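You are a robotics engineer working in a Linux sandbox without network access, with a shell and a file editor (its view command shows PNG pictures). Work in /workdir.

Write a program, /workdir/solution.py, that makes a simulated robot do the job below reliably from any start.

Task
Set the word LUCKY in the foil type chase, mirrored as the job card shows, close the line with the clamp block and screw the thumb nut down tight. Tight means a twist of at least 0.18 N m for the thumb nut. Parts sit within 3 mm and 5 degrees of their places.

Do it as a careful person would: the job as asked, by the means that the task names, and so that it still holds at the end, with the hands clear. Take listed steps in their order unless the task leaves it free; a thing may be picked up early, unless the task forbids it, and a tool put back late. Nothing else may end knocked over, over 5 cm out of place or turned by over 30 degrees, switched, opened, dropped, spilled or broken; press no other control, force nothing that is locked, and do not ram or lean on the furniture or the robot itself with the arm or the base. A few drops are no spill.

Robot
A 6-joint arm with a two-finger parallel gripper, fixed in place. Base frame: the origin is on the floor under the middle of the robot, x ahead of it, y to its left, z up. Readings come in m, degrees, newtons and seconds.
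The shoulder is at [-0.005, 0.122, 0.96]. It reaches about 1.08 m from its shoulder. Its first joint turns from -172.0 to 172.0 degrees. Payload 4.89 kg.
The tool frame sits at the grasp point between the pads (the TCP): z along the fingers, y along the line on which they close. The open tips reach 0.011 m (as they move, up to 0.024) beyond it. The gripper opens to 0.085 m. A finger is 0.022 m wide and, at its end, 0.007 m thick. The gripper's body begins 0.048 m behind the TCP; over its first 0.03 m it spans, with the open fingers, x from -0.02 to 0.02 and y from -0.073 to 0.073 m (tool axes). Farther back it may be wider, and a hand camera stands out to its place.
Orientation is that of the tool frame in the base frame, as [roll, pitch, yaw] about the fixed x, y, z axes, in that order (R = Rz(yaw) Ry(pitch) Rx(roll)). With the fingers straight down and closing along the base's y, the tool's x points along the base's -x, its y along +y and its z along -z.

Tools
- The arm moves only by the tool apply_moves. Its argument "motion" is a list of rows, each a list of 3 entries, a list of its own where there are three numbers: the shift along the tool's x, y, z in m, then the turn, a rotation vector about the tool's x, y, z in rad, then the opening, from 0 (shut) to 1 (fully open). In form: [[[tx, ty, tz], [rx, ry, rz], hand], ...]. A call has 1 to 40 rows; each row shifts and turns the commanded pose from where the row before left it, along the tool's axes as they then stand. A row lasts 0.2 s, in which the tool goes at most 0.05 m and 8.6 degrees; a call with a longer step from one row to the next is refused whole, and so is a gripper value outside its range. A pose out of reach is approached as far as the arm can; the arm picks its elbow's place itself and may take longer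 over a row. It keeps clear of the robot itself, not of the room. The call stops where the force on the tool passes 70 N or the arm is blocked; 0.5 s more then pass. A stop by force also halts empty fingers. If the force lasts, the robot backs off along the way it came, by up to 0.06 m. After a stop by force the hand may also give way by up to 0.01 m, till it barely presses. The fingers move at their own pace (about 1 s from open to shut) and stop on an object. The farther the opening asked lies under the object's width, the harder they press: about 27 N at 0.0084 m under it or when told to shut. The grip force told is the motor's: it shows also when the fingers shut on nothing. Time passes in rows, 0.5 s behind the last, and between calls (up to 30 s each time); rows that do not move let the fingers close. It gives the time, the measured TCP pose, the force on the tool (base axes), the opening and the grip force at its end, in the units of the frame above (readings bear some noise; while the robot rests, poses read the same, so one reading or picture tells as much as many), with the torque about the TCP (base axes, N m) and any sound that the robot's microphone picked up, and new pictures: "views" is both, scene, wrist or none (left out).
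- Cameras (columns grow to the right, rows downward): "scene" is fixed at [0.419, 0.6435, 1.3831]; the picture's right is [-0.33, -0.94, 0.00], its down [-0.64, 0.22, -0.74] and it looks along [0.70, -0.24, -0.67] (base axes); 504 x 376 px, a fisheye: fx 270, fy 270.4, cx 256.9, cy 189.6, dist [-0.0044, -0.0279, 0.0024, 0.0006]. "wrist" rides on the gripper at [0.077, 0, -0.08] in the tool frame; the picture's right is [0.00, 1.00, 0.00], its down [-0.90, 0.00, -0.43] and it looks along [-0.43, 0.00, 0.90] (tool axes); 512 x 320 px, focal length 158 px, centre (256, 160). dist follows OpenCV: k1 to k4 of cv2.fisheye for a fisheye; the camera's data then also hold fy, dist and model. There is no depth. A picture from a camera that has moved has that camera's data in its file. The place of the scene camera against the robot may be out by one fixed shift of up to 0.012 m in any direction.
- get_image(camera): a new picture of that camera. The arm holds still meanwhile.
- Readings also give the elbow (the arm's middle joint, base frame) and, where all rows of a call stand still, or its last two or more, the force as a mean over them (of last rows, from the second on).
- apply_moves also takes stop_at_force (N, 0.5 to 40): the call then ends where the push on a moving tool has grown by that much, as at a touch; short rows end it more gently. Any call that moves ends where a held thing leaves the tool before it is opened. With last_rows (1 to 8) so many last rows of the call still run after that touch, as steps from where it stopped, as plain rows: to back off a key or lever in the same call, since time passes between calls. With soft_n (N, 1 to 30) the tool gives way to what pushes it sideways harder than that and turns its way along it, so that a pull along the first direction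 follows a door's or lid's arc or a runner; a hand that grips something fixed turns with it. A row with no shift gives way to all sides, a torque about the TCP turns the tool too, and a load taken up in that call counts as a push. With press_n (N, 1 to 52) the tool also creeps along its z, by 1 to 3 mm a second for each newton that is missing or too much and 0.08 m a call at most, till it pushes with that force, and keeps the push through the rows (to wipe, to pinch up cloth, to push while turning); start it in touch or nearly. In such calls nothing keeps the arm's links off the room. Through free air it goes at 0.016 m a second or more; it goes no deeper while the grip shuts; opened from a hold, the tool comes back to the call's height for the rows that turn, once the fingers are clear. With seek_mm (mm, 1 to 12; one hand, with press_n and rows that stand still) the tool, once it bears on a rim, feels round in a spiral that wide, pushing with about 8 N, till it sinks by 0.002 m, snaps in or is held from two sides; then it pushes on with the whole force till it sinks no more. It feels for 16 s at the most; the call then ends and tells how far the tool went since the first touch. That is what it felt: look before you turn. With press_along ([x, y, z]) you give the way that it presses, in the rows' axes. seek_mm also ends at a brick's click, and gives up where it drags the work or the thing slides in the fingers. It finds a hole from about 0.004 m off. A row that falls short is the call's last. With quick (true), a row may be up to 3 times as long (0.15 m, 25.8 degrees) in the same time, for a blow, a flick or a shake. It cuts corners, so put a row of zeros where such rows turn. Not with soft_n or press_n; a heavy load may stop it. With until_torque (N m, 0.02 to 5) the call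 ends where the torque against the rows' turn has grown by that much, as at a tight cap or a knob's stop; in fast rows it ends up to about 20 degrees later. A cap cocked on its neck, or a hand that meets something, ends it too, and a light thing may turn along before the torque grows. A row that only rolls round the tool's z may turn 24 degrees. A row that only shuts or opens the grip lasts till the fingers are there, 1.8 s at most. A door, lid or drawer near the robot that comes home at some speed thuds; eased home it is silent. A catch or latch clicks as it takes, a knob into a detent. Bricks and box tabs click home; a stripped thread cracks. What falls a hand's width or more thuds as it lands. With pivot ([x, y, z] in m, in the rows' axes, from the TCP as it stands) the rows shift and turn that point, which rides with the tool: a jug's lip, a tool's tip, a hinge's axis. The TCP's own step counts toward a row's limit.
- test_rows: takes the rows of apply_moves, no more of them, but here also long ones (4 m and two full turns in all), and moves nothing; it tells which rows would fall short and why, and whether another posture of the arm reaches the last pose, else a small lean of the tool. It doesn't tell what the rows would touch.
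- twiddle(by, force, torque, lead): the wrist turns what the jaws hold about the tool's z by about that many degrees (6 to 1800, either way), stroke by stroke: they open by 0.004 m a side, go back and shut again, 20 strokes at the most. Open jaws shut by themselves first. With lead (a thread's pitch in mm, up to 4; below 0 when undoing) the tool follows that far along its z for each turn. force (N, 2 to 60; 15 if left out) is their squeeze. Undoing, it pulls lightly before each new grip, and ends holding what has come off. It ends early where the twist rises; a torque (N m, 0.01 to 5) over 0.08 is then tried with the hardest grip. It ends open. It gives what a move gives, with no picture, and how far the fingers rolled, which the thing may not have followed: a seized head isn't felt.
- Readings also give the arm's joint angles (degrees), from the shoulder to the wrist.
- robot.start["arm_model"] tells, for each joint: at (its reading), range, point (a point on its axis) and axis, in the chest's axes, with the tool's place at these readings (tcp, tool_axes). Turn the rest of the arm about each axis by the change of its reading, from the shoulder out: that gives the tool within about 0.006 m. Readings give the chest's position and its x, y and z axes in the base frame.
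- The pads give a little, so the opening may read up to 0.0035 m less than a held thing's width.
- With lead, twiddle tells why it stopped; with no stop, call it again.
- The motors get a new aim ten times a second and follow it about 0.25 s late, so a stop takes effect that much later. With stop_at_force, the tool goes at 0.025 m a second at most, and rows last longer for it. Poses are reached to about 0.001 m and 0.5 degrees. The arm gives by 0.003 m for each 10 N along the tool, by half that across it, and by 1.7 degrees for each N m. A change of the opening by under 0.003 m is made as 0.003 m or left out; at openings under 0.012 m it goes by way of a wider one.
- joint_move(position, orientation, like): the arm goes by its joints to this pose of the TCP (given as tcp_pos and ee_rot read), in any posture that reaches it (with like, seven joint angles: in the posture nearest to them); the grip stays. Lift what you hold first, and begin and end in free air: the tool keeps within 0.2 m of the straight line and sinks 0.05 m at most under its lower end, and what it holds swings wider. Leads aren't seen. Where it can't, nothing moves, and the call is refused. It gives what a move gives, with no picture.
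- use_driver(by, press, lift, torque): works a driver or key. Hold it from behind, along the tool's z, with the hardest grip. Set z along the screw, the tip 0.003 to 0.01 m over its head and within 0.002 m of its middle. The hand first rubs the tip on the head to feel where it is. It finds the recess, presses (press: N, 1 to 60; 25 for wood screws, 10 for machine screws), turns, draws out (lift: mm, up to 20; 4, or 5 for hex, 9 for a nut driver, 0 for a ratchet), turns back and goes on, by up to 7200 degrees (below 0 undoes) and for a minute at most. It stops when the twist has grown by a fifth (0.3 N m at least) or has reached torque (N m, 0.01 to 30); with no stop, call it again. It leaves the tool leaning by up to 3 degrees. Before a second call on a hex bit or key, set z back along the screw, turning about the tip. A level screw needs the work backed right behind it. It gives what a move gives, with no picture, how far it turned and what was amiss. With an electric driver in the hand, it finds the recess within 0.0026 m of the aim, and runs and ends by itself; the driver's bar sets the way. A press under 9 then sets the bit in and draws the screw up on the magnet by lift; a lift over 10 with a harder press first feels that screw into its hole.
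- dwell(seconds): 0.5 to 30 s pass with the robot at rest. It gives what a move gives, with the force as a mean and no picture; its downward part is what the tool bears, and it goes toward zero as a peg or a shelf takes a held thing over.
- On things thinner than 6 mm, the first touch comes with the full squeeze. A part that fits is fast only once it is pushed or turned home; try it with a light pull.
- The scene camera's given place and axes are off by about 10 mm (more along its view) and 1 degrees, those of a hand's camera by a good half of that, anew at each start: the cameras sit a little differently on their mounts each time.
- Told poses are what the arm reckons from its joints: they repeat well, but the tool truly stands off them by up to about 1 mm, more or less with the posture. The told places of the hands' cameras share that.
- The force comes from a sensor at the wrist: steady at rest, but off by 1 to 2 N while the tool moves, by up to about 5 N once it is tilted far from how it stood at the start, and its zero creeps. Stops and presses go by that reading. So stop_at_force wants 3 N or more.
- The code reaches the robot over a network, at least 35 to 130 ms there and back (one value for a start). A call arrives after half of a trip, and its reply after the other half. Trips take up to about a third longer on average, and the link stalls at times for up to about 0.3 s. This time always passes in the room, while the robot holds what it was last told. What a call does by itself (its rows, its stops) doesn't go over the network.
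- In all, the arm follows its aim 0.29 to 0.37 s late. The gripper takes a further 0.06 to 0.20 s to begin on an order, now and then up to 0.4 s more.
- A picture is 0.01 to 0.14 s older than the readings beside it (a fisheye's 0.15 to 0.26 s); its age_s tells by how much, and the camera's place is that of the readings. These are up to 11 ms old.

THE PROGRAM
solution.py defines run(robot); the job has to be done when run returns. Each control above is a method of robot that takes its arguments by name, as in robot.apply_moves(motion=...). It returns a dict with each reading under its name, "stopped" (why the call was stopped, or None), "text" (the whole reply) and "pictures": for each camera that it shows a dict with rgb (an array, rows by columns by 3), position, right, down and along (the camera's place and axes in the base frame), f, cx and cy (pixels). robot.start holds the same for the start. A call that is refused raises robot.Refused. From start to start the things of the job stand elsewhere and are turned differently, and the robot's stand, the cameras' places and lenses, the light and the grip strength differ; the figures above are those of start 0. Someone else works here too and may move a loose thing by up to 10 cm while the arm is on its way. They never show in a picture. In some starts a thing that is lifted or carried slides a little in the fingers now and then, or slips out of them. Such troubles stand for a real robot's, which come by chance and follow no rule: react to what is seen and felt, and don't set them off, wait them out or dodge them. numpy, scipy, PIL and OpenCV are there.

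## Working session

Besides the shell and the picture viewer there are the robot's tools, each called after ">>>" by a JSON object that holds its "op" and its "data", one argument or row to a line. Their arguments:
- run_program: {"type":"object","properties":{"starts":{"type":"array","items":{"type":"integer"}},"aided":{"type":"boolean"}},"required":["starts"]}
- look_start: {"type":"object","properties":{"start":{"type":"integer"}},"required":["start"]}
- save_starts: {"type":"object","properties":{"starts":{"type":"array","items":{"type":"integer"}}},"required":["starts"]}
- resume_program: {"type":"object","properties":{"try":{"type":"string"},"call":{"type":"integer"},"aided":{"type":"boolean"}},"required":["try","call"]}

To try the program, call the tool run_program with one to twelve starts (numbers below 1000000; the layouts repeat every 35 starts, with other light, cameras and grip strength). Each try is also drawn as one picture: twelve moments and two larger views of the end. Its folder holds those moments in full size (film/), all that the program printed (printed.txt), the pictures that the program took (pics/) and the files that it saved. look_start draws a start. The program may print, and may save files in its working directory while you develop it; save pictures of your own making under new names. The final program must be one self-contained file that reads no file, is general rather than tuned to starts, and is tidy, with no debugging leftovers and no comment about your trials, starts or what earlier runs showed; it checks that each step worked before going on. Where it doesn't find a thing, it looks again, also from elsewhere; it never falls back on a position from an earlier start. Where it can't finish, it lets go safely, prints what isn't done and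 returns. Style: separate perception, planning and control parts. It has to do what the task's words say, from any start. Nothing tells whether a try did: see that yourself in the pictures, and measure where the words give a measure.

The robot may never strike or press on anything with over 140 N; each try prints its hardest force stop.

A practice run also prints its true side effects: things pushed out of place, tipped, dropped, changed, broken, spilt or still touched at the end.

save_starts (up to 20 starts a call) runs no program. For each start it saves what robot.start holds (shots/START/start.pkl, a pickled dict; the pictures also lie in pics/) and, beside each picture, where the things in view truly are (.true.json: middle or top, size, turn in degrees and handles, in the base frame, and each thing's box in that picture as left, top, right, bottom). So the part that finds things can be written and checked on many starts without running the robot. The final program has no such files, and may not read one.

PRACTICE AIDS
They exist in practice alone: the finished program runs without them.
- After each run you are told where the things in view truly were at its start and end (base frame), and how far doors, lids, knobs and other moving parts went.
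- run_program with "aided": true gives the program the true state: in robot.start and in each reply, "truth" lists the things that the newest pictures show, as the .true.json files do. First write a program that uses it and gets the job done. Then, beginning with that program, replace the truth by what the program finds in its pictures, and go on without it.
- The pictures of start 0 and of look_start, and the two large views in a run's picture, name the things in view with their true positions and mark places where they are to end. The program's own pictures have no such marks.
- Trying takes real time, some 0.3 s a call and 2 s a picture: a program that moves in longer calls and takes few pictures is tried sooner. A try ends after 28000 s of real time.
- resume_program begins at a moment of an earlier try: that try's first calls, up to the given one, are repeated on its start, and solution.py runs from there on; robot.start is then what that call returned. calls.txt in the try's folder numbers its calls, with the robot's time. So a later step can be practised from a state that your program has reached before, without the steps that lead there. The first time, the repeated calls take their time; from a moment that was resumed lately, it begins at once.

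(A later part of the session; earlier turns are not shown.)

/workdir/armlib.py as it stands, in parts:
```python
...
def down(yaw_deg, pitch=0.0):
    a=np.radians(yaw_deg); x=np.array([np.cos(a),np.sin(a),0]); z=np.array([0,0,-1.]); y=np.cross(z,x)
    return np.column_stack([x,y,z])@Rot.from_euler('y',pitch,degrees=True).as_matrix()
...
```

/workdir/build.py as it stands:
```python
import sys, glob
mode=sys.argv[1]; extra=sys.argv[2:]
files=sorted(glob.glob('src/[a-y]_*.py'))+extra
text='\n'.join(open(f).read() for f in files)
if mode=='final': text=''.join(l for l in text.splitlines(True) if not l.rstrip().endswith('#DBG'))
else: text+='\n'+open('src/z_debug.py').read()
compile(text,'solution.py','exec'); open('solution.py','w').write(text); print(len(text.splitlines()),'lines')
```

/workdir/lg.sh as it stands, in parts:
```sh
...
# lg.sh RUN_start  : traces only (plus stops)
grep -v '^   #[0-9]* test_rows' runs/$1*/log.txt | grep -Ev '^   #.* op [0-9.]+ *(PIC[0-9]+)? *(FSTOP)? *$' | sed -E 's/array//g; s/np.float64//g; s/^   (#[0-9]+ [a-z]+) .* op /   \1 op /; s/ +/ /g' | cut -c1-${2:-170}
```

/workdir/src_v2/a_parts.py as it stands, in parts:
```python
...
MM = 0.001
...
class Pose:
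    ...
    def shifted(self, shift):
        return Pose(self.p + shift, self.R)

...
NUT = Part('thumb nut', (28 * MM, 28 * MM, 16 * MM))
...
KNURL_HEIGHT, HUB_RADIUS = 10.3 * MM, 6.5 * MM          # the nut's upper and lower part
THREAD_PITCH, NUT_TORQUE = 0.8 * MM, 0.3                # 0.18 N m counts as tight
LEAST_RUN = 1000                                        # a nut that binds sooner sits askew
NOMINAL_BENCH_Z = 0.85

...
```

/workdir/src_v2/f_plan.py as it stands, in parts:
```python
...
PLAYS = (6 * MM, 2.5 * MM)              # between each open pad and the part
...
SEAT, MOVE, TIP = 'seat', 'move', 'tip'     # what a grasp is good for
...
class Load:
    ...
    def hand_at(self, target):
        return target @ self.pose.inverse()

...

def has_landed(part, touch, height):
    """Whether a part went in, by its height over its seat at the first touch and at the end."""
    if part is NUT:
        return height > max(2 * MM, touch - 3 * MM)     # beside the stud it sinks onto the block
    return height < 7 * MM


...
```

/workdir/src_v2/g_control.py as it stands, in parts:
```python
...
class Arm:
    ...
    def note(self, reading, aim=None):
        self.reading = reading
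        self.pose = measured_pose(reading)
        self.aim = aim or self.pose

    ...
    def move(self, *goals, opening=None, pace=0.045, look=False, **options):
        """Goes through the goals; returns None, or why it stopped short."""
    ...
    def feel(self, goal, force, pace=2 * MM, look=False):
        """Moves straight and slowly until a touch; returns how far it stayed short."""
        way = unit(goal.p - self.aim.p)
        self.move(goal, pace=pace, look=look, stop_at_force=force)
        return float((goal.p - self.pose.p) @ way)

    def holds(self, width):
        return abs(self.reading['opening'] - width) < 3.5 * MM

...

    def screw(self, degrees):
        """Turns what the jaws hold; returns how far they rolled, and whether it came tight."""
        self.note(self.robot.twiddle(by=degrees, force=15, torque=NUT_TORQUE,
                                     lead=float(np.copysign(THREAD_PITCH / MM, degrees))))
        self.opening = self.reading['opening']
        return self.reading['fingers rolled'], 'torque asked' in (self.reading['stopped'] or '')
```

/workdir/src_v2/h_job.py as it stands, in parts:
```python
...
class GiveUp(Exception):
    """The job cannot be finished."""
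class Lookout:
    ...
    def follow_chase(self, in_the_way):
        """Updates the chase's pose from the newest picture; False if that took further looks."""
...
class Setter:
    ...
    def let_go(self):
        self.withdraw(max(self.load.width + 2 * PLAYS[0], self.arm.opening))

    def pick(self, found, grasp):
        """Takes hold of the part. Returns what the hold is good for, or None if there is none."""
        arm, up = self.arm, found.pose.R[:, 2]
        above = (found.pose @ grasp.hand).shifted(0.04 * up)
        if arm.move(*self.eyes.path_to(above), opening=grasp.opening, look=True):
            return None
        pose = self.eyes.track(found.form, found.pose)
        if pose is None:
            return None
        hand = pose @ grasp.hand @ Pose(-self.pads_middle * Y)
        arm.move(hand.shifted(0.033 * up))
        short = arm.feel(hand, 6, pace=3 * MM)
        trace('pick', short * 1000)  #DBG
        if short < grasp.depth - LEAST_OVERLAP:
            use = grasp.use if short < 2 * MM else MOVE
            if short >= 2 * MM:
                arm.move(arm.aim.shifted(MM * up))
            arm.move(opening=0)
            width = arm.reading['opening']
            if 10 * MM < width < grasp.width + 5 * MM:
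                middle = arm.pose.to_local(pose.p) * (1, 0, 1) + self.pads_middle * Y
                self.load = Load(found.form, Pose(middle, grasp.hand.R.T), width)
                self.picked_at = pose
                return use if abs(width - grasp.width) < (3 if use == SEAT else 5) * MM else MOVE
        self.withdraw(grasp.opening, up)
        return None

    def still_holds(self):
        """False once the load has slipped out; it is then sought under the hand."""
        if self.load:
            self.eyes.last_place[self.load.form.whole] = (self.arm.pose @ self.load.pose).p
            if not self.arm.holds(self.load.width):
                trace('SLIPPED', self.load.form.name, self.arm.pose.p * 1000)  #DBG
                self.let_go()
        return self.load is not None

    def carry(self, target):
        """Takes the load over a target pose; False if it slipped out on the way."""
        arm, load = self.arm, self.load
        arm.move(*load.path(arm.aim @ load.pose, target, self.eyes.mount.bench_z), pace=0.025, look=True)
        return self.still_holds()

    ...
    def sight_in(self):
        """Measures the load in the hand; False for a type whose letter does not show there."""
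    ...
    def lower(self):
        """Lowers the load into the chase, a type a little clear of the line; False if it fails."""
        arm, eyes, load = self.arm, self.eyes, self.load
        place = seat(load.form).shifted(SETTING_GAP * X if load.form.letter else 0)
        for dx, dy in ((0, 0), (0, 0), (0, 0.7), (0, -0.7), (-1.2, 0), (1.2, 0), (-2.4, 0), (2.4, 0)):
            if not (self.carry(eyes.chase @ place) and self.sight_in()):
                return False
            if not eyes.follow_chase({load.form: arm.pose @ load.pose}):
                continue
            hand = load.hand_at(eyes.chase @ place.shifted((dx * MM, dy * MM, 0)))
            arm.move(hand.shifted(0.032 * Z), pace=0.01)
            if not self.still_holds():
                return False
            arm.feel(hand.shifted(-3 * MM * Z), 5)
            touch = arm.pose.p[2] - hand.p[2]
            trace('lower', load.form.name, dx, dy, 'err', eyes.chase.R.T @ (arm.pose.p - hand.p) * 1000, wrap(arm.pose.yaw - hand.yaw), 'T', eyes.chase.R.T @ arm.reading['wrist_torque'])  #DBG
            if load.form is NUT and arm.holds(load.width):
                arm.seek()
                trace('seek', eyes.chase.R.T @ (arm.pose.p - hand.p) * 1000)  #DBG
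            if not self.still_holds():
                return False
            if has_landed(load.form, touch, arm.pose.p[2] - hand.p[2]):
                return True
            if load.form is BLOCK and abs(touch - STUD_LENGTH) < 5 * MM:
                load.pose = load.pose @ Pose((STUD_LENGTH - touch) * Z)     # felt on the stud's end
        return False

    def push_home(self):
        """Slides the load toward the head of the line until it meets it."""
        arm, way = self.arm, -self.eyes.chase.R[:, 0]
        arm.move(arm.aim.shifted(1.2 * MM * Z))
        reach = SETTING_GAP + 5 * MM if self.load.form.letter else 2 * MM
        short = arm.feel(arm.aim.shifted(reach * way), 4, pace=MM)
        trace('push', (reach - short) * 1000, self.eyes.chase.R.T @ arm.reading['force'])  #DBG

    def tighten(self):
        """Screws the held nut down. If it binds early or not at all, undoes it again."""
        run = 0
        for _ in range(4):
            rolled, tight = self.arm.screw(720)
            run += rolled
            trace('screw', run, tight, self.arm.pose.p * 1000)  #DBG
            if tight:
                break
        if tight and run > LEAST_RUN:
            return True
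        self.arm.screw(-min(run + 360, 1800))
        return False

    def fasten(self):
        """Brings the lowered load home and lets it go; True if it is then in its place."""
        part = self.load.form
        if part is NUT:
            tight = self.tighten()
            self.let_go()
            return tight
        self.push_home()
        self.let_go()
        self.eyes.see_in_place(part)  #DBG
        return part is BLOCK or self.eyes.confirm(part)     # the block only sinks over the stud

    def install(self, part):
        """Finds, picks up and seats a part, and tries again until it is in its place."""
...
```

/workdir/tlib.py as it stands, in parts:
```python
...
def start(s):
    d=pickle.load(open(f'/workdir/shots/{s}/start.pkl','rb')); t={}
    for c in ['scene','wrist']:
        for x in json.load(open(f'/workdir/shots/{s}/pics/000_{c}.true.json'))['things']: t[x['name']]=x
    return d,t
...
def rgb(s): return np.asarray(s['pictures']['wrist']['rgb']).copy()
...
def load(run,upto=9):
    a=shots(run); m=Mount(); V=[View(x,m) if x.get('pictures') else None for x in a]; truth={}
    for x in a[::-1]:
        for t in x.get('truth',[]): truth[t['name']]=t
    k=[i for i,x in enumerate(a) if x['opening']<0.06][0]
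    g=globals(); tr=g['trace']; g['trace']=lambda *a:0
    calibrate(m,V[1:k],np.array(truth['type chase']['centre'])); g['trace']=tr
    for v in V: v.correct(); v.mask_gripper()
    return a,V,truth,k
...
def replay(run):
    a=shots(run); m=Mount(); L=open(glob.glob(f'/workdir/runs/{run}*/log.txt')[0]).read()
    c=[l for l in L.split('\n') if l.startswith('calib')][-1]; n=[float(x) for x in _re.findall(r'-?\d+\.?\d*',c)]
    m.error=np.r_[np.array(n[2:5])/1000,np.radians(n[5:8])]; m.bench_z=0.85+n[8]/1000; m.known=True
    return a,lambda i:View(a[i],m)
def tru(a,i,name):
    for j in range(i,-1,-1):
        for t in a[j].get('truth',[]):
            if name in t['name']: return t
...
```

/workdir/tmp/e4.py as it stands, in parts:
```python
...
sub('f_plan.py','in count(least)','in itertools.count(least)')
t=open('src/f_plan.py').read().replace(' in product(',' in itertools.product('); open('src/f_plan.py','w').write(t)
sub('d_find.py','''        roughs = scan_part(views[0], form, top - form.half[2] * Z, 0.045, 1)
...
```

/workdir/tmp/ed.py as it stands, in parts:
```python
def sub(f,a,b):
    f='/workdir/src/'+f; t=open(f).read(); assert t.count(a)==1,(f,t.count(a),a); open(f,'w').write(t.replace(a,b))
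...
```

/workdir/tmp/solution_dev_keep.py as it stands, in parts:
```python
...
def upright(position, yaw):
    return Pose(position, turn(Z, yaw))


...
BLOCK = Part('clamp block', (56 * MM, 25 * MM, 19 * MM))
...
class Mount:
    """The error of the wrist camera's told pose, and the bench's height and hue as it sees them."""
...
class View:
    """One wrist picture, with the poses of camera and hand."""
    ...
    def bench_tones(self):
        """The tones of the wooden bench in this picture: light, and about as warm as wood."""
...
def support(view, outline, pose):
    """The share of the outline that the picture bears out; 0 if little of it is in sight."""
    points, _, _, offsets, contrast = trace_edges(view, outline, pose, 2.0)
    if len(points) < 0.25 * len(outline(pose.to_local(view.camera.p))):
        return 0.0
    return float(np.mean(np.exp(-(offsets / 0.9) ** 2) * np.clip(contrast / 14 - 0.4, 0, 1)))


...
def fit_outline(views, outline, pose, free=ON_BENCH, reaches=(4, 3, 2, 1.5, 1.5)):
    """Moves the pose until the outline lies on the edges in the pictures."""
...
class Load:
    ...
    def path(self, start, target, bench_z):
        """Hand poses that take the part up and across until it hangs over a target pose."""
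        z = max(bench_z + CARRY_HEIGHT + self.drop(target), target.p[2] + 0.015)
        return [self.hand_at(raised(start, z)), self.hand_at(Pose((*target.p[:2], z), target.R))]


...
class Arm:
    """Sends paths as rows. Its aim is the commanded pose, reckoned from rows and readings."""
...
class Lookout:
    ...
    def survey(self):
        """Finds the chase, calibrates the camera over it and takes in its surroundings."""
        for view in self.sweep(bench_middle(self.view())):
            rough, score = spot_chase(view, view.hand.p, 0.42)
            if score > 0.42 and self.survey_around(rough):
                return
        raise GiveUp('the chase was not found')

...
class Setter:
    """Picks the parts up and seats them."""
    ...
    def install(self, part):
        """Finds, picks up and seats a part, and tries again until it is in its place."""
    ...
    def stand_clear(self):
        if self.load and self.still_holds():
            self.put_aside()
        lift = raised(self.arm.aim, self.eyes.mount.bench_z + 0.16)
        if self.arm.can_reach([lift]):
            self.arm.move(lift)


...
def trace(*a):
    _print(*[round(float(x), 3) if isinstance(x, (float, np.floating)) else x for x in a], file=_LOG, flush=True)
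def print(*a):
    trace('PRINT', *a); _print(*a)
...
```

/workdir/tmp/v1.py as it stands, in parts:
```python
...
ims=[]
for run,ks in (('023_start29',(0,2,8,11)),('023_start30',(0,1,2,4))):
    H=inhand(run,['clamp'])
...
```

```bash
cd /workdir && cat > tmp/q.py <<'E'
import sys; sys.path.insert(0,'/workdir')
from tlib import *
import os
def quality(r):
    v=View(r,Mount()); g=v.rgb[...,1]
    def grad(im): return np.hypot(cv2.Sobel(im,-1,1,0),cv2.Sobel(im,-1,0,1))/8
    a=grad(cv2.GaussianBlur(g,(0,0),0.5)); b=grad(cv2.GaussianBlur(g,(0,0),2.0))
    m=(b>np.percentile(b,97))&(a>=cv2.dilate(a,np.ones((3,3)))*0.9)
    ratio=np.median(a[m]/b[m])
    wood=np.exp(v.bench_tones()[0])-12
    noise=1.48*np.median(np.abs(g-cv2.GaussianBlur(g,(0,0),1.0))[v.wood>0]) if v.wood.any() else 0
    return ratio,wood,noise
out=[]
for d in sorted(glob.glob('shots/*'),key=lambda x:int(x.split('/')[1])):
    r=pickle.load(open(d+'/start.pkl','rb')); out.append((int(d.split('/')[1]),*quality(r)))
o=np.array(out)
print('by sharpness',[(int(x[0]),round(x[1],2),int(x[2])) for x in o[np.argsort(o[:,1])]])
print('by light',[(int(x[0]),int(x[2])) for x in o[np.argsort(o[:,2])]][:12])
print('noise',[(int(x[0]),round(x[3],1)) for x in o[np.argsort(-o[:,3])]][:8])
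E
python tmp/q.py 2>&1 | sed 's/np.float64//g'
```

```text
by sharpness [(29, (1.73), 159), (4, (1.79), 206), (34, (1.81), 173), (11, (1.88), 182), (19, (1.9), 225), (30, (1.94), 182), (27, (2.0), 157), (25, (2.12), 165), (20, (2.16), 190), (23, (2.21), 185), (10, (2.23), 152), (33, (2.23), 193), (31, (2.24), 208), (21, (2.26), 205), (6, (2.29), 176), (3, (2.29), 184), (26, (2.3), 180), (8, (2.36), 172), (9, (2.37), 191), (0, (2.39), 188), (16, (2.4), 205), (24, (2.4), 168), (14, (2.41), 171), (13, (2.43), 173), (2, (2.44), 106), (7, (2.46), 178), (18, (2.47), 162), (5, (2.49), 206), (32, (2.55), 157), (12, (2.55), 183), (1, (2.65), 193), (22, (2.67), 187), (28, (2.73), 172), (15, (2.74), 193), (17, (2.83), 183)]
by light [(2, 106), (10, 152), (32, 157), (27, 157), (29, 159), (18, 162), (25, 165), (24, 168), (14, 171), (8, 172), (28, 172), (13, 173)]
noise [(2, (7.4)), (22, (4.9)), (28, (4.6)), (31, (4.5)), (15, (4.3)), (33, (3.7)), (12, (3.6)), (17, (3.6))]
```

>>> {"op": "save_starts", "data": {
  "starts": [101,102,103,104,105,106,107,108,109,110,111,112,113,114,115,116,117,118,119,120]
}}

```text
shots/101: start.pkl, pics/000_scene.true.json, pics/000_wrist.true.json
shots/102: start.pkl, pics/000_scene.true.json, pics/000_wrist.true.json
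shots/103: start.pkl, pics/000_scene.true.json, pics/000_wrist.true.json
shots/104: start.pkl, pics/000_scene.true.json, pics/000_wrist.true.json
shots/105: start.pkl, pics/000_scene.true.json, pics/000_wrist.true.json
shots/106: start.pkl, pics/000_scene.true.json, pics/000_wrist.true.json
shots/107: start.pkl, pics/000_scene.true.json, pics/000_wrist.true.json
shots/108: start.pkl, pics/000_scene.true.json, pics/000_wrist.true.json
shots/109: start.pkl, pics/000_scene.true.json, pics/000_wrist.true.json
shots/110: start.pkl, pics/000_scene.true.json, pics/000_wrist.true.json
shots/111: start.pkl, pics/000_scene.true.json, pics/000_wrist.true.json
shots/112: start.pkl, pics/000_scene.true.json, pics/000_wrist.true.json
shots/113: start.pkl, pics/000_scene.true.json, pics/000_wrist.true.json
shots/114: start.pkl, pics/000_scene.true.json, pics/000_wrist.true.json
shots/115: start.pkl, pics/000_scene.true.json, pics/000_wrist.true.json
shots/116: start.pkl, pics/000_scene.true.json, pics/000_wrist.true.json
shots/117: start.pkl, pics/000_scene.true.json, pics/000_wrist.true.json
shots/118: start.pkl, pics/000_scene.true.json, pics/000_wrist.true.json
shots/119: start.pkl, pics/000_scene.true.json, pics/000_wrist.true.json
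shots/120: start.pkl, pics/000_scene.true.json, pics/000_wrist.true.json
```

>>> {"op": "save_starts", "data": {
  "starts": [121,122,123,124,125,126,127,128,129,130,131,132,133,134,135,136,137,138,139,140]
}}

```text
shots/121: start.pkl, pics/000_scene.true.json, pics/000_wrist.true.json
shots/122: start.pkl, pics/000_scene.true.json, pics/000_wrist.true.json
shots/123: start.pkl, pics/000_scene.true.json, pics/000_wrist.true.json
shots/124: start.pkl, pics/000_scene.true.json, pics/000_wrist.true.json
shots/125: start.pkl, pics/000_scene.true.json, pics/000_wrist.true.json
shots/126: start.pkl, pics/000_scene.true.json, pics/000_wrist.true.json
shots/127: start.pkl, pics/000_scene.true.json, pics/000_wrist.true.json
shots/128: start.pkl, pics/000_scene.true.json, pics/000_wrist.true.json
shots/129: start.pkl, pics/000_scene.true.json, pics/000_wrist.true.json
shots/130: start.pkl, pics/000_scene.true.json, pics/000_wrist.true.json
shots/131: start.pkl, pics/000_scene.true.json, pics/000_wrist.true.json
shots/132: start.pkl, pics/000_scene.true.json, pics/000_wrist.true.json
shots/133: start.pkl, pics/000_scene.true.json, pics/000_wrist.true.json
shots/134: start.pkl, pics/000_scene.true.json, pics/000_wrist.true.json
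shots/135: start.pkl, pics/000_scene.true.json, pics/000_wrist.true.json
shots/136: start.pkl, pics/000_scene.true.json, pics/000_wrist.true.json
shots/137: start.pkl, pics/000_scene.true.json, pics/000_wrist.true.json
shots/138: start.pkl, pics/000_scene.true.json, pics/000_wrist.true.json
shots/139: start.pkl, pics/000_scene.true.json, pics/000_wrist.true.json
shots/140: start.pkl, pics/000_scene.true.json, pics/000_wrist.true.json
```

>>> {"op": "save_starts", "data": {
  "starts": [141,142,143,144,145,146,147,148,149,150,151,152,153,154,155,156,157,158,159,160]
}}

```text
shots/141: start.pkl, pics/000_scene.true.json, pics/000_wrist.true.json
shots/142: start.pkl, pics/000_scene.true.json, pics/000_wrist.true.json
shots/143: start.pkl, pics/000_scene.true.json, pics/000_wrist.true.json
shots/144: start.pkl, pics/000_scene.true.json, pics/000_wrist.true.json
shots/145: start.pkl, pics/000_scene.true.json, pics/000_wrist.true.json
shots/146: start.pkl, pics/000_scene.true.json, pics/000_wrist.true.json
shots/147: start.pkl, pics/000_scene.true.json, pics/000_wrist.true.json
shots/148: start.pkl, pics/000_scene.true.json, pics/000_wrist.true.json
shots/149: start.pkl, pics/000_scene.true.json, pics/000_wrist.true.json
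shots/150: start.pkl, pics/000_scene.true.json, pics/000_wrist.true.json
shots/151: start.pkl, pics/000_scene.true.json, pics/000_wrist.true.json
shots/152: start.pkl, pics/000_scene.true.json, pics/000_wrist.true.json
shots/153: start.pkl, pics/000_scene.true.json, pics/000_wrist.true.json
shots/154: start.pkl, pics/000_scene.true.json, pics/000_wrist.true.json
shots/155: start.pkl, pics/000_scene.true.json, pics/000_wrist.true.json
shots/156: start.pkl, pics/000_scene.true.json, pics/000_wrist.true.json
shots/157: start.pkl, pics/000_scene.true.json, pics/000_wrist.true.json
shots/158: start.pkl, pics/000_scene.true.json, pics/000_wrist.true.json
shots/159: start.pkl, pics/000_scene.true.json, pics/000_wrist.true.json
shots/160: start.pkl, pics/000_scene.true.json, pics/000_wrist.true.json
```

>>> {"op": "save_starts", "data": {
  "starts": [161,162,163,164,165,166,167,168,169,170,171,172,173,174,175,176,177,178,179,180]
}}

```text
shots/161: start.pkl, pics/000_scene.true.json, pics/000_wrist.true.json
shots/162: start.pkl, pics/000_scene.true.json, pics/000_wrist.true.json
shots/163: start.pkl, pics/000_scene.true.json, pics/000_wrist.true.json
shots/164: start.pkl, pics/000_scene.true.json, pics/000_wrist.true.json
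shots/165: start.pkl, pics/000_scene.true.json, pics/000_wrist.true.json
shots/166: start.pkl, pics/000_scene.true.json, pics/000_wrist.true.json
shots/167: start.pkl, pics/000_scene.true.json, pics/000_wrist.true.json
shots/168: start.pkl, pics/000_scene.true.json, pics/000_wrist.true.json
shots/169: start.pkl, pics/000_scene.true.json, pics/000_wrist.true.json
shots/170: start.pkl, pics/000_scene.true.json, pics/000_wrist.true.json
shots/171: start.pkl, pics/000_scene.true.json, pics/000_wrist.true.json
shots/172: start.pkl, pics/000_scene.true.json, pics/000_wrist.true.json
shots/173: start.pkl, pics/000_scene.true.json, pics/000_wrist.true.json
shots/174: start.pkl, pics/000_scene.true.json, pics/000_wrist.true.json
shots/175: start.pkl, pics/000_scene.true.json, pics/000_wrist.true.json
shots/176: start.pkl, pics/000_scene.true.json, pics/000_wrist.true.json
shots/177: start.pkl, pics/000_scene.true.json, pics/000_wrist.true.json
shots/178: start.pkl, pics/000_scene.true.json, pics/000_wrist.true.json
shots/179: start.pkl, pics/000_scene.true.json, pics/000_wrist.true.json
shots/180: start.pkl, pics/000_scene.true.json, pics/000_wrist.true.json
```

```bash
cd /workdir && python tmp/q.py 2>&1 | sed 's/np.float64//g' | cut -c1-900
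```

```text
by sharpness [(29, (1.73), 159), (144, (1.74), 186), (133, (1.78), 190), (4, (1.79), 206), (34, (1.81), 173), (101, (1.84), 197), (180, (1.88), 209), (11, (1.88), 182), (164, (1.88), 212), (19, (1.9), 225), (159, (1.92), 146), (30, (1.94), 182), (118, (1.95), 209), (177, (1.97), 199), (134, (1.98), 176), (27, (2.0), 157), (120, (2.0), 213), (127, (2.0), 205), (138, (2.01), 212), (121, (2.01), 208), (106, (2.03), 176), (150, (2.03), 165), (166, (2.06), 164), (176, (2.08), 183), (112, (2.11), 203), (25, (2.12), 165), (153, (2.12), 177), (169, (2.16), 158), (20, (2.16), 190), (143, (2.16), 203), (131, (2.16), 217), (125, (2.18), 219), (173, (2.2), 183), (147, (2.21), 193), (23, (2.21), 185), (116, (2.22), 169), (111, (2.22), 176), (109, (2.23), 185), (10, (2.23), 152), (168, (2.23), 205), (33, (2.23), 193), (31, (2.24), 208), (107, (2.24), 208), (102, (2.25), 209), (21, (2.26), 205), (172, 
by light [(2, 106), (159, 146), (161, 147), (10, 152), (171, 156), (163, 156), (32, 157), (27, 157), (169, 158), (29, 159), (113, 159), (123, 160)]
noise [(2, (7.4)), (105, (5.8)), (108, (5.8)), (122, (5.7)), (170, (5.3)), (22, (4.9)), (117, (4.8)), (146, (4.7))]
```

```bash
cd /workdir && for r in 023_start29 021_start4 023_start34 021_start11 020_start2 022_start17; do echo $r; grep -E "^(spot|calib)" runs/$r/log.txt | sed 's/np.float64//g' | cut -c1-110| tr '\n' ' '; echo; done; python - <<'E'
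import sys; sys.path.insert(0,'/workdir')
from tlib import *
import re
for run in ['023_start29','021_start4','023_start34','021_start11','020_start2','022_start17','023_start30']:
    a,V=replay(run); L=open(f'runs/{run}/log.txt').read().split('\n')
    c=tru(a,8,'type chase'); vs=[V(i) for i in range(2,7)]
    p=fit_outline(vs,chase_outline,upright((*c['centre'][:2],vs[0].mount.bench_z),c['yaw']))
    f=[float(l.split()[-1]) for l in L if l.startswith('follow')]
    s=[support(v,chase_outline,p) for v in vs]
    print(run,np.round(s,2),np.median(s).round(2),'follow min/median',min(f),np.median(f),'ratio',round(min(f)/np.median(s),2))
E
```

```text
023_start29
spot [0.66, 0.66, 0.0, 0.66] calib 165 0.277 [-0.59 -7.94 -2.77] [-0.51  0.2   0.42] -1.262 [0.23 0.27 0.4  0.69 1.04 1.96 0.21] spot [0.67, 0.2, 0.39, 0.42] spot [0.46, 0.4, 0.42, 0.17] spot [0.45, 0.33, 0.32, 0.18] spot [0.61, 0.45, 0.21, 0.3] spot [0.6, 0.33, 0.28, 0.53] calib 542 0.337 [-0.48 -7.84 -3.91] [-0.51  0.17  0.56] -1.31 [0.1  0.14 0.11 0.34 0.29 0.17 0.13] spot [0.61, 0.41, 0.25, 0.42] spot [0.59, 0.4, 0.24, 0.41] 
021_start4
spot [0.46, 0.04, 0.24, 0.17] calib 288 0.316 [-5.25 -0.92 -7.67] [0.39 0.24 0.06] -0.612 [0.15 0.17 0.26 0.49 0.73 1.61 0.15] spot [0.64, 0.43, 0.33, 0.3] spot [0.55, 0.45, 0.41, 0.4] spot [0.54, 0.38, 0.36, 0.42] spot [0.64, 0.46, 0.41, 0.5] spot [0.63, 0.28, 0.53, 0.6] calib 746 0.351 [-5.25 -0.71 -8.44] [0.41 0.21 0.19] -0.497 [0.06 0.08 0.09 0.23 0.17 0.12 0.08] 
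023_start34
spot [0.58, 0.54, 0.45, 0.33] calib 203 0.462 [ -0.23   0.29 -11.45] [-0.52 -0.19 -1.18] -0.509 [0.21 0.27 0.38 0.66 0.91 1.99 0.24] spot [0.64, 0.18, 0.45, 0.2] spot [0.5, 0.44, 0.29, 0.43] spot [0.59, 0.46, 0.45, 0.35] spot [0.69, 0.16, 0.53, 0.52] spot [0.66, 0.26, 0.53, 0.22] calib 531 0.491 [  0.27   1.01 -10.86] [-0.39 -0.49 -0.43] 0.326 [0.1  0.17 0.13 0.41 0.28 0.22 0.17] 
021_start11
spot [0.67, 0.55, 0.56, 0.28] calib 204 0.258 [-0.67 -2.91  1.05] [ 0.28  0.79 -0.34] -0.421 [0.18 0.18 0.31 0.52 0.82 1.6  0.17] spot [0.65, 0.14, 0.48, 0.29] spot [0.59, 0.52, 0.47, 0.26] spot [0.54, 0.44, 0.07, 0.38] spot [0.66, 0.51, 0.11, 0.51] spot [0.63, 0.59, 0.06, 0.26] calib 595 0.31 [-0.14 -2.68  0.64] [0.35 0.6  0.11] -0.588 [0.08 0.11 0.11 0.28 0.24 0.17 0.12] 
020_start2
spot [0.19, 0.21, 0.18, 0.02] spot [0.3, 0.17, 0.21, 0.03] spot [0.59, 0.3, 0.55, 0.08] calib 127 0.305 [ 2.81 -5.32 -5.99] [-0.03 -0.56  0.39] 0.063 [0.25 0.25 0.62 0.63 1.13 2.34 0.23] spot [0.57, 0.44, 0.3, 0.31] spot [0.6, 0.47, 0.57, 0.27] spot [0.6, 0.46, 0.46, 0.42] spot [0.69, 0.48, 0.42, 0.23] spot [0.64, 0.48, 0.33, 0.53] calib 364 0.475 [ 2.11 -5.41 -4.92] [-0.05 -0.28 -0.4 ] 0.393 [0.12 0.14 0.14 0.33 0.33 0.16 0.17] 
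022_start17
spot [0.23, 0.5, 0.71, 0.38] calib 242 0.216 [1.57 2.88 6.19] [-0.11  0.34  0.28] -0.338 [0.12 0.14 0.25 0.42 0.61 1.4  0.13] spot [0.68, 0.38, 0.49, 0.38] spot [0.67, 0.62, 0.43, 0.49] spot [0.64, 0.46, 0.35, 0.48] spot [0.73, 0.55, 0.39, 0.53] spot [0.7, 0.46, 0.22, 0.17] calib 639 0.225 [1.85 3.2  6.29] [-0.03  0.23  0.47] -0.337 [0.06 0.07 0.08 0.2  0.17 0.13 0.09] 
023_start29 [0.71 0.42 0.56 0.69 0.76] 0.69 follow min/median 0.398 0.5085 ratio 0.57
021_start4 [0.7  0.67 0.65 0.7  0.76] 0.7 follow min/median 0.598 0.6904999999999999 ratio 0.86
023_start34 [0.75 0.61 0.63 0.72 0.72] 0.72 follow min/median 0.497 0.685 ratio 0.69
021_start11 [0.75 0.65 0.65 0.74 0.7 ] 0.7 follow min/median 0.55 0.662 ratio 0.78
020_start2 [0.77 0.71 0.73 0.79 0.77] 0.77 follow min/median 0.636 0.726 ratio 0.83
022_start17 [0.81 0.78 0.76 0.85 0.77] 0.78 follow min/median 0.692 0.773 ratio 0.89
023_start30 [0.77 0.57 0.66 0.74 0.8 ] 0.74 follow min/median 0.554 0.674 ratio 0.75
```

```bash
cd /workdir && cat > tmp/e1.py <<'E'
import sys; sys.path.insert(0,'tmp')
from ed import *
sub('src/a_parts.py',"""THREAD_PITCH, NUT_TORQUE = 0.8 * MM, 0.3                # 0.18 N m counts as tight
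LEAST_RUN = 1000                                        # a nut that binds sooner sits askew
""","""THREAD_PITCH = 0.8 * MM
FULL_TWIST, LEAST_TWIST = 0.3, 0.24                     # N m; 0.18 counts as tight
LEAST_RUN = 1000                                        # a nut that binds sooner sits askew
""")
s=open('src/g_control.py').read()
s=s[:s.index('    def screw(')]+'''    def screw(self, turns):
        """Turns what the jaws hold, by turns at most; returns their roll and whether it is tight."""
        way, run, twist = int(np.sign(turns)), 0.0, FULL_TWIST
        for _ in range(abs(turns) // 2):
            self.note(self.robot.twiddle(by=720 * way, force=15, torque=twist,
                                         lead=way * THREAD_PITCH / MM))
            self.opening, rolled = self.reading['opening'], abs(self.reading['fingers rolled'])
            run += rolled
            if 'torque asked' in (self.reading['stopped'] or ''):
                return run, True
            if rolled < 700:        # strokes were spent slipping, short of the full twist
                twist = LEAST_TWIST
        return run, False
'''
open('src/g_control.py','w').write(s)
sub('src/f_plan.py','''def has_landed(''','''def nudge_after(touches):
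    """How far off its seat to aim a part next, by the heights at which it has met something."""
    on_walls = sum(touch < 16 * MM for touch in touches)
    along = (0, -0.8, -2.4, 1.5, 3.2)[(len(touches) - on_walls) % 5]
    return (along * X + [(0, 0, 0), (-0.5, 0.7, 0), (-0.5, -0.7, 0)][on_walls % 3]) * MM


def has_landed(''')
f='src/h_job.py'
sub(f,'''                self.picked_at = pose
                return use if abs(width - grasp.width) < (3 if use == SEAT else 5) * MM else MOVE
''','''                self.picked_at = pose
                if self.comes_free():
                    return use if abs(width - grasp.width) < (3 if use == SEAT else 5) * MM else MOVE
''')
sub(f,'''    def still_holds(self):''','''    def comes_free(self):
        """Lifts the load gently; False if something holds it down."""
        short = self.arm.feel(self.arm.aim.shifted(0.02 * Z), 15, pace=5 * MM)
        trace('lift', short * 1000, self.arm.reading['force'])  #DBG
        return short < 4 * MM or not self.arm.holds(self.load.width)

    def still_holds(self):''')
sub(f,'''        arm, load = self.arm, self.load
        arm.move(*load.path(''','''        arm, load = self.arm, self.load
        if arm.holds(load.width):
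            arm.move(*load.path(''')
sub(f,'''        for dx, dy in ((0, 0), (0, 0), (0, 0.7), (0, -0.7), (-1.2, 0), (1.2, 0), (-2.4, 0), (2.4, 0)):
            if not (self.carry(eyes.chase @ place) and self.sight_in()):
                return False
            if not eyes.follow_chase({load.form: arm.pose @ load.pose}):
                continue
            hand = load.hand_at(eyes.chase @ place.shifted((dx * MM, dy * MM, 0)))
''','''        touches = []
        while len(touches) < 8:
            if not (self.carry(eyes.chase @ place) and self.sight_in()):
                return False
            if not (eyes.follow_chase({load.form: arm.pose @ load.pose}) or self.carry(eyes.chase @ place)):
                return False
            hand = load.hand_at(eyes.chase @ place.shifted(nudge_after(touches)))
''')
sub(f,"load.form.name, dx, dy, 'err'","load.form.name, *nudge_after(touches)[:2] * 1000, 'err'")
sub(f,'''     # felt on the stud's end
''','''     # felt on the stud's end
            touches.append(touch)
''')
s=open(f).read()
a=s.index('    def tighten(self):'); b=s.index('        self.push_home()\n')
s=s[:a]+'''    def tighten(self):
        """Screws the held nut down. If it binds early or not at all, takes it off the stud again."""
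        arm, start, run = self.arm, self.arm.aim, 0.0
        for _ in range(3):
            rolled, tight = arm.screw(10)
            run += rolled
            trace('screw', run, tight, arm.pose.p * 1000)  #DBG
            if tight and run > LEAST_RUN:
                self.let_go()
                return True
            run = max(0.0, run - arm.screw(-4)[0])
            arm.move(opening=self.load.width + 2 * PLAYS[0])
            arm.feel(start, 6)
            arm.move(opening=0)
            if not self.still_holds() or self.comes_free():
                return False
            arm.move(opening=self.load.width + 2 * PLAYS[0])
            arm.feel(start, 6)
        self.let_go()
        raise GiveUp('the nut jams on the stud')

    def fasten(self):
        """Brings the lowered load home and lets it go; True if it is then in its place."""
        part = self.load.form
        if part is NUT:
            return self.tighten()
'''+s[b:]
open(f,'w').write(s)
E
python tmp/e1.py && python build.py dev && cat tmp/x_nut.py tmp/x_w.py tmp/x_drop2.py
```

```text
Traceback (most recent call last):
  File "/workdir/tmp/e1.py", line 3, in <module>
    sub('src/a_parts.py',"""THREAD_PITCH, NUT_TORQUE = 0.8 * MM, 0.3                # 0.18 N m counts as tight
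    ~~~^^^^^^^^^^^^^^^^^^^^^^^^^^^^^^^^^^^^^^^^^^^^^^^^^^^^^^^^^^^^^^^^^^^^^^^^^^^^^^^^^^^^^^^^^^^^^^^^^^^^^^^
  File "/workdir/tmp/ed.py", line 2, in sub
    f='/workdir/src/'+f; t=open(f).read(); assert t.count(a)==1,(f,t.count(a),a); open(f,'w').write(t.replace(a,b))
                           ~~~~^^^
FileNotFoundError: [Errno 2] No such file or directory: '/workdir/src/src/a_parts.py'
```

```bash
cd /workdir && cat tmp/ed.py && sed -i "s#sub('src/#sub('#; s#^f='src/h_job.py'#f='h_job.py'#; s#^s=open(f).read()#s=open('src/'+f).read()#; s#^open(f,'w')#open('src/'+f,'w')#" tmp/e1.py && python tmp/e1.py && python build.py dev && cat tmp/x_nut.py tmp/x_w.py tmp/x_drop2.py
```

```text
def sub(f,a,b):
    f='/workdir/src/'+f; t=open(f).read(); assert t.count(a)==1,(f,t.count(a),a); open(f,'w').write(t.replace(a,b))
def between(f,a,b,new):
    f='/workdir/src/'+f; t=open(f).read(); i=t.index(a); j=t.index(b,i) if b else len(t); open(f,'w').write(t[:i]+new+t[j:])
1756 lines
_screw = Arm.screw
_cnt = [0]
def _early(s, deg):
    r = _screw(s, deg); _cnt[0] += 1
    trace('twiddle text', s.reading['text'][-300:].replace('\n', ' | '))
    return (r[0], True) if _cnt[0] == 1 else r
Arm.screw = _early
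_run0 = run
def run(robot):
    setter = Setter(robot)
    setter.eyes.survey()
    for part in (BLOCK, NUT):
        setter.install(part); setter.eyes.seated.append(part)
    setter.stand_clear()
_WHICH = 'YCLkt'
_dropped = set()
_lower = Setter.lower
def _drop_lower(s):
    arm, eyes, part = s.arm, s.eyes, s.load.form
    if part in _dropped or part.name[-1] not in _WHICH: return _lower(s)
    _dropped.add(part)
    rng = np.random.default_rng(int(abs(eyes.mount.error[0] * 1e8)) + len(_dropped))
    pose = arm.aim @ s.load.pose; goal = eyes.chase @ seat(part)
    share = rng.uniform(0.1, 0.5) if part in (NUT, BLOCK) else min(1, rng.uniform(0.2, 1.25))
    place = pose.p + (goal.p - pose.p) * share
    if s.carry(upright(place, pose.yaw + wrap(goal.yaw - pose.yaw) * share)):
        held = arm.aim @ s.load.pose
        lean = rng.uniform(50, 70) if part is NUT else rng.uniform(30, 60)
        roll = rng.uniform(50, 60) * rng.choice([-1, 1]) if part is BLOCK else rng.uniform(-10, 10)
        if part is BLOCK: lean = 0
        tilted = Pose(held.p + (0.012 if part is BLOCK else -0.01) * Z, turn(arm.aim.R[:, 0], roll) @ turn(arm.aim.R[:, 1], lean) @ held.R)
        if arm.can_reach([s.load.hand_at(tilted)]): arm.move(s.load.hand_at(tilted))
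        arm.move(opening=0.05); arm.move(opening=0); s.still_holds()
        trace('DROPPED', part.name, [t for t in arm.reading.get('truth', []) if t['name'].startswith(part.name.lower())])
    return False
Setter.lower = _drop_lower
```

```bash
cd /workdir && cat > tmp/x_nut.py <<'E'
_screw = Arm.screw
_cnt = [0]
def _early(s, turns):
    _cnt[0] += 1
    if _cnt[0] == 1: return _screw(s, 2)[0], True
    if _cnt[0] == 2: return 0.0, True
    if _cnt[0] == 3: return 0.0, True
    return _screw(s, turns)
Arm.screw = _early
_run0 = run
def run(robot):
    setter = Setter(robot)
    setter.eyes.survey()
    for part in (BLOCK, NUT):
        setter.install(part); setter.eyes.seated.append(part)
    setter.stand_clear()
E
python build.py dev tmp/x_nut.py
```

```text
1773 lines
```

>>> {"op": "run_program", "data": {
  "starts": [22],
  "aided": true
}}

```text
start 22: the program ran to its end; ended at 1016 s after 260 calls; force stops 0; side effects: none; picture: runs/029_start22/film.png
truly, at the start (base frame, m): letter y type middle [0.851, 0.134, 0.872], turned -128.0 degrees; letter k type middle [0.97, 0.183, 0.872], turned -128.0 degrees; letter c type middle [0.92, 0.222, 0.872], turned -128.0 degrees; letter u type middle [0.8, 0.174, 0.872], turned -128.0 degrees; letter l type middle [0.901, 0.095, 0.872], turned -128.0 degrees; clamp block middle [0.58, -0.198, 0.859], turned -50.0 degrees; thumb nut middle [0.588, -0.074, 0.858], turned -1.0 degrees; ribbon reel middle [0.283, -0.495, 0.864], turned 82.0 degrees; gift box lid middle [0.693, -0.396, 0.86], turned -135.0 degrees
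truly, at the end (base frame, m): letter y type middle [0.851, 0.134, 0.872], turned -128.0 degrees; letter k type middle [0.97, 0.183, 0.872], turned -128.0 degrees; letter c type middle [0.92, 0.222, 0.872], turned -128.0 degrees; letter u type middle [0.8, 0.174, 0.872], turned -128.0 degrees; letter l type middle [0.901, 0.095, 0.872], turned -128.0 degrees; clamp block middle [0.659, -0.011, 0.875], turned -136.0 degrees; thumb nut middle [0.65, -0.019, 0.893], turned 100.0 degrees; type chase middle [0.692, 0.022, 0.87], turned -136.0 degrees; job card middle [0.767, -0.081, 0.875], turned -135.0 degrees; star bow middle [0.912, -0.092, 0.862], turned 45.0 degrees; gift box middle [0.792, -0.297, 0.878], turned -135.0 degrees; type board middle [0.885, 0.178, 0.855], turned -128.0 degrees; letter t type middle [0.936, 0.139, 0.872], turned -128.0 degrees; star bow middle [0.976, -0.156, 0.862], turned 45.0 degrees; gift box lid middle [0.693, -0.396, 0.86], turned -135.0 degrees; jewel case lid middle [1.061, -0.028, 0.889], turned to -0.0 degrees (shut 0.0, open 98.0)
truly, parts that move: ribbon winder reel table turns from 0 (shut) to 360 (open) degrees: 0 at the start, 0 to 0 on the way, 0 at the end; jewel case lid turns from 0 (shut) to 98 (open) degrees: -0 at the start, -0 to -0 on the way, -0 at the end
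```

```bash
cd /workdir && ls runs | tail -8; grep -v "^   #" runs/029_start22/log.txt | grep -E "^(plan|pick|lift|lower|seek|screw|aside|SLIPPED|PRINT|push)" | cut -c1-150; awk '/^seek/{f=1} f' runs/029_start22/log.txt | head -40 | cut -c1-230
```

```text
023_start28
023_start29
023_start30
023_start31
023_start32
023_start34
024_start22
029_start22
plan clamp block 0 [ 579.94 -196.85  858.2 ] 0 seat [-10.    0.   26.4] 0.0 0.0 0.037
pick 0.499
lift 0.08 [1.0, 0.0, -2.2]
lower clamp block 0.0 0.0 err [ 0.38 -0.02  0.  ] -0.012 T [-0.06 -0.06  0.01]
push 0.773 [ 2.4   0.57 -2.  ]
plan thumb nut 0 [588.41 -72.54 856.7 ] 0 seat [ 0.   0.  20.8] 60.0 0.0 0.04
pick -0.502
lift 0.172 [0.8, -0.1, -1.2]
lower thumb nut 0.0 0.0 err [-0.1   0.01  5.4 ] 0.165 T [-0.08 -0.05 -0.01]
seek [ 0.12 -0.06  5.  ]
screw 720.0 True [650.8 -19.6 915.7]
lift 20.274 [-1.3, 0.1, -0.3]
screw 720.0 True [651.4 -21.2 917.9]
lift 0.348 [0.5, -0.4, -1.4]
SLIPPED thumb nut [ 582.  -139.   938.8]
plan thumb nut 180 [ 584.6  -141.61  856.7 ] 0 tip [ 5.03  0.   20.03] 0.0 -24.0 0.04
pick -0.134
lift 0.328 [3.5, -1.3, -1.2]
aside tip [579.3  -95.68 863.88] 15.12
plan thumb nut 90 [576.88 -96.95 862.7 ] 0 tip [ 9.6   0.   19.03] 0.0 -24.0 0.04
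pick 0.067
lift 0.249 [1.5, -1.5, 0.0]
SLIPPED thumb nut [585.6 -92.9 901.6]
plan thumb nut 90 [576.14 -98.39 862.7 ] 0 tip [ 9.6   0.   19.03] 0.0 -24.0 0.04
pick -0.234
lift 0.149 [1.8, -1.4, -0.5]
aside tip [579.22 -94.54 859.01] 12.969
plan thumb nut 0 [578.12 -95.85 856.7 ] 0 seat [ 0.   0.  20.8] 0.0 0.0 0.04
pick 0.799
lift 0.594 [-0.2, 0.3, -0.8]
SLIPPED thumb nut [582.8 -92.9 940.2]
plan thumb nut 180 [566.94 -54.34 856.7 ] 0 tip [ 5.03  0.   20.03] 0.0 -24.0 0.04
pick -0.038
lift 0.304 [0.4, -0.7, -0.7]
aside tip [566.23 -80.65 863.88] 13.331
plan thumb nut 90 [565.93 -74.72 863.57] 11 tip [ 9.6   0.   19.03] 0.0 -24.0 0.04
pick -0.41
lift -0.448 [-0.3, 1.5, -0.9]
aside tip [ 577.91 -154.59  859.01] 11.713
plan thumb nut 180 [ 576.66 -156.12  856.7 ] 0 tip [ 5.03  0.   20.03] 0.0 -24.0 0.04
pick 0.068
lift 0.48 [3.0, 0.0, 0.0]
aside tip [579.33 -95.17 863.88] 12.949
plan thumb nut 90 [ 579.69 -100.86  862.7 ] 0 tip [ 9.6   0.   19.03] 0.0 -24.0 0.04
pick -0.039
lift 0.166 [1.2, -0.7, -0.5]
aside tip [581.01 -96.01 859.01] 12.71
plan thumb nut 0 [579.96 -97.24 856.7 ] 0 seat [ 0.   0.  20.8] 0.0 0.0 0.04
pick 0.4
lift 0.408 [0.2, 0.5, -0.6]
lower thumb nut 0.0 0.0 err [ 0.12 -0.29  4.9 ] -0.091 T [ 0.   -0.16  0.03]
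seek [ 0.55 -0.43  4.4 ]
screw 1894.0 True [650.3 -18.3 913.7]
seek [ 0.12 -0.06  5.  ]
   #52 twidd 0 t 160.9 [650.8 -19.6 915.7] [179.    0.  105.9] F [ 1.7  0.5 -0.6] T [-0.08  0.21  0.01] op 41.6  fingers rolled: 720.0 strokes: 5
screw 720.0 True [650.8 -19.6 915.7]
   #53 apply 1 t 162.5 [650.8 -19.6 915.7] [179.    0.  105.9] F [ 1.4  0.5 -0.3] T [-0.08  0.18  0.01] op 38.4 
   #54 apply 24 t 168.1 [651.  -20.4 916.6] [-179.3    0.1  -74.3] F [1.  0.4 0.3] T [-0.07  0.12  0.  ] op 38.7 
   #55 apply 1 t 169.5 [651.2 -20.4 916.7] [-179.3    0.1  -74.3] F [1.4 0.6 0.3] T [-0.08  0.07  0.02] op 27.2 
   #56 apply 5 t 170.8 [650.5 -20.  916.5] [-179.5    0.2  -74.3] F [-1.3  0.1 -0.3] T [ 0.    0.28 -0.01] op 26.9  FSTOP
lift 20.274 [-1.3, 0.1, -0.3]
   #57 apply 1 t 172.0 [651.4 -21.1 916.8] [-179.     0.   -74.3] F [ 0.8 -0.2 -0.9] T [0.03 0.09 0.01] op 39.7 
   #58 apply 2 t 173.2 [651.4 -21.2 917.9] [-179.     0.   -74.3] F [ 0.6 -0.1 -1.3] T [ 0.01  0.07 -0.01] op 39.7 
screw 720.0 True [651.4 -21.2 917.9]
   #59 twidd 0 t 236.6 [650.5 -19.1 921.6] [-180.     0.4  -74.8] F [ 1.  -0.1 -0.4] T [0.01 0.11 0.  ] op 41.3  fingers rolled: -720.0 strokes: 5
   #60 twidd 0 t 305.8 [650.4 -18.7 922.4] [ 179.4    0.4 -145.1] F [ 1.   0.6 -0.2] T [-0.07  0.11  0.03] op 40.8  fingers rolled: -448.0 strokes: 7
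   #61 apply 1 t 306.8 [650.4 -18.7 922.4] [ 179.4    0.4 -145.1] F [ 0.9  0.6 -0.2] T [-0.09  0.1   0.04] op 40.8 
   #62 apply 11 t 309.8 [651.5 -21.  917.7] [-179.4    0.1  -74.1] F [ 0.9  0.5 -0.1] T [-0.09  0.11  0.03] op 40.8 
   #63 apply 1 t 311.4 [651.1 -21.2 917.7] [-179.6    0.1  -74.1] F [-1.3 -0.5 -0.6] T [-0.09  0.14  0.03] op 27.2 
   #64 apply 5 t 313.2 [651.  -20.9 937.2] [-179.5    0.1  -74.1] F [ 0.5 -0.4 -1.4] T [0.05 0.04 0.  ] op 27.2 
lift 0.348 [0.5, -0.4, -1.4]
   #66 apply 9 t 315.4 [ 582.  -139.   938.8] [-179.8    0.   -74.1] F [ 1.   0.5 -0.4] T [-0.08  0.12  0.02] op 0.0 PIC19 stopped in row 8: the held thing left the tool; the commanded pose is now the measured one
SLIPPED thumb nut [ 582.  -139.   938.8]
   #67 apply 1 t 317.0 [ 582.  -139.2  938.9] [-179.8   -0.1  -74.1] F [1.1 0.4 0.2] T [-0.07  0.13  0.02] op 40.0 
   #68 apply 4 t 318.6 [ 582.1 -139.2  984. ] [-179.8   -0.1  -74.1] F [ 1.3  0.  -0.6] T [-0.01  0.17  0.01] op 40.0 PIC20
   #70 apply 18 t 323.1 [ 634.6 -150.9 1021.6] [179.9 -14.9 165.4] F [ 0.8 -0.3 -0.2] T [0.02 0.1  0.  ] op 40.0 PIC21
sightings thumb nut [(array([ 584., -141.,  857.]), 180, 0.75), (array([858., 142., 863.]), 90, 0.73), (array([ 711., -139.,  883.]), 0, 0.48)]
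   #72 apply 3 t 329.9 [ 635.8 -155.4  959. ] [179.9 -14.9 165. ] F [ 0.4  0.3 -0.1] T [-0.05  0.04  0.02] op 40.0 PIC22
sightings thumb nut [(array([ 585., -142.,  857.]), 180, 0.63), (array([ 677., -187.,  857.]), 0, 0.24), (array([ 709., -146.,  883.]), 180, 0.17)]
   #74 apply 5 t 334.9 [ 589.8 -142.8  955.6] [180.   15.  164.8] F [1.7 0.2 0. ] T [-0.01  0.19  0.02] op 40.0 PIC23
sightings thumb nut [(array([ 585., -142.,  857.]), 180, 0.68), (array([ 648., -162.,  857.]), 0, 0.2), (array([665., -74., 857.]), 0, 0.14)]
  solve [28. 28. 16.] 0 [ 582.5  -140.86  856.7 ] 23.7 ground -5.066 tilt 0.0 0.345
  solve [16. 28. 28.] 90 [ 585.37 -142.76  850.82] 104.2 ground -9.646 tilt 48.396 0.738
  solve [28. 28. 16.] 180 [ 584.79 -141.7   856.7 ] 64.0 ground 0.107 tilt 0.0 0.669
   #76 apply 9 t 342.2 [ 595.  -132.8  954.7] [-179.8   10.  -140.1] F [ 0.8  0.2 -0.9] T [-0.04  0.06  0.03] op 40.0 PIC24
sightings thumb nut [(array([ 584., -142.,  857.]), 180, 0.66), (array([ 709., -138.,  870.]), 0, 0.3), (array([621., -77., 870.]), 0, 0.3)]
  solve [28. 28. 16.] 0 [ 582.88 -141.38  856.7 ] 24.3 ground -4.771 tilt 0.0 0.31
  solve [16. 28. 28.] 90 [ 585.29 -143.47  862.7 ] 97.5 ground -10.817 tilt 0.0 0.277
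  solve [28. 28. 16.] 180 [ 584.57 -141.71  856.7 ] 81.4 ground 0.477 tilt 0.0 0.589
   #78 apply 15 t 351.3 [ 588.4 -154.7  954.4] [-180.     9.8  110.1] F [1.4 0.5 0.4] T [-0.06  0.17 -0.02] op 40.0 PIC25
sightings thumb nut [(array([ 585., -142.,  857.]), 180, 0.69), (array([ 696., -126.,  883.]), 0, 0.29), (array([704., -78., 863.]), 90, 0.02)]
  solve [28. 28. 16.] 0 [ 583.86 -140.87  856.7 ] 22.6 ground -5.224 tilt 0.0 0.271
  solve [16. 28. 28.] 90 [ 584.13 -142.57  852.51] 65.5 ground -9.954 tilt 48.341 0.587
```

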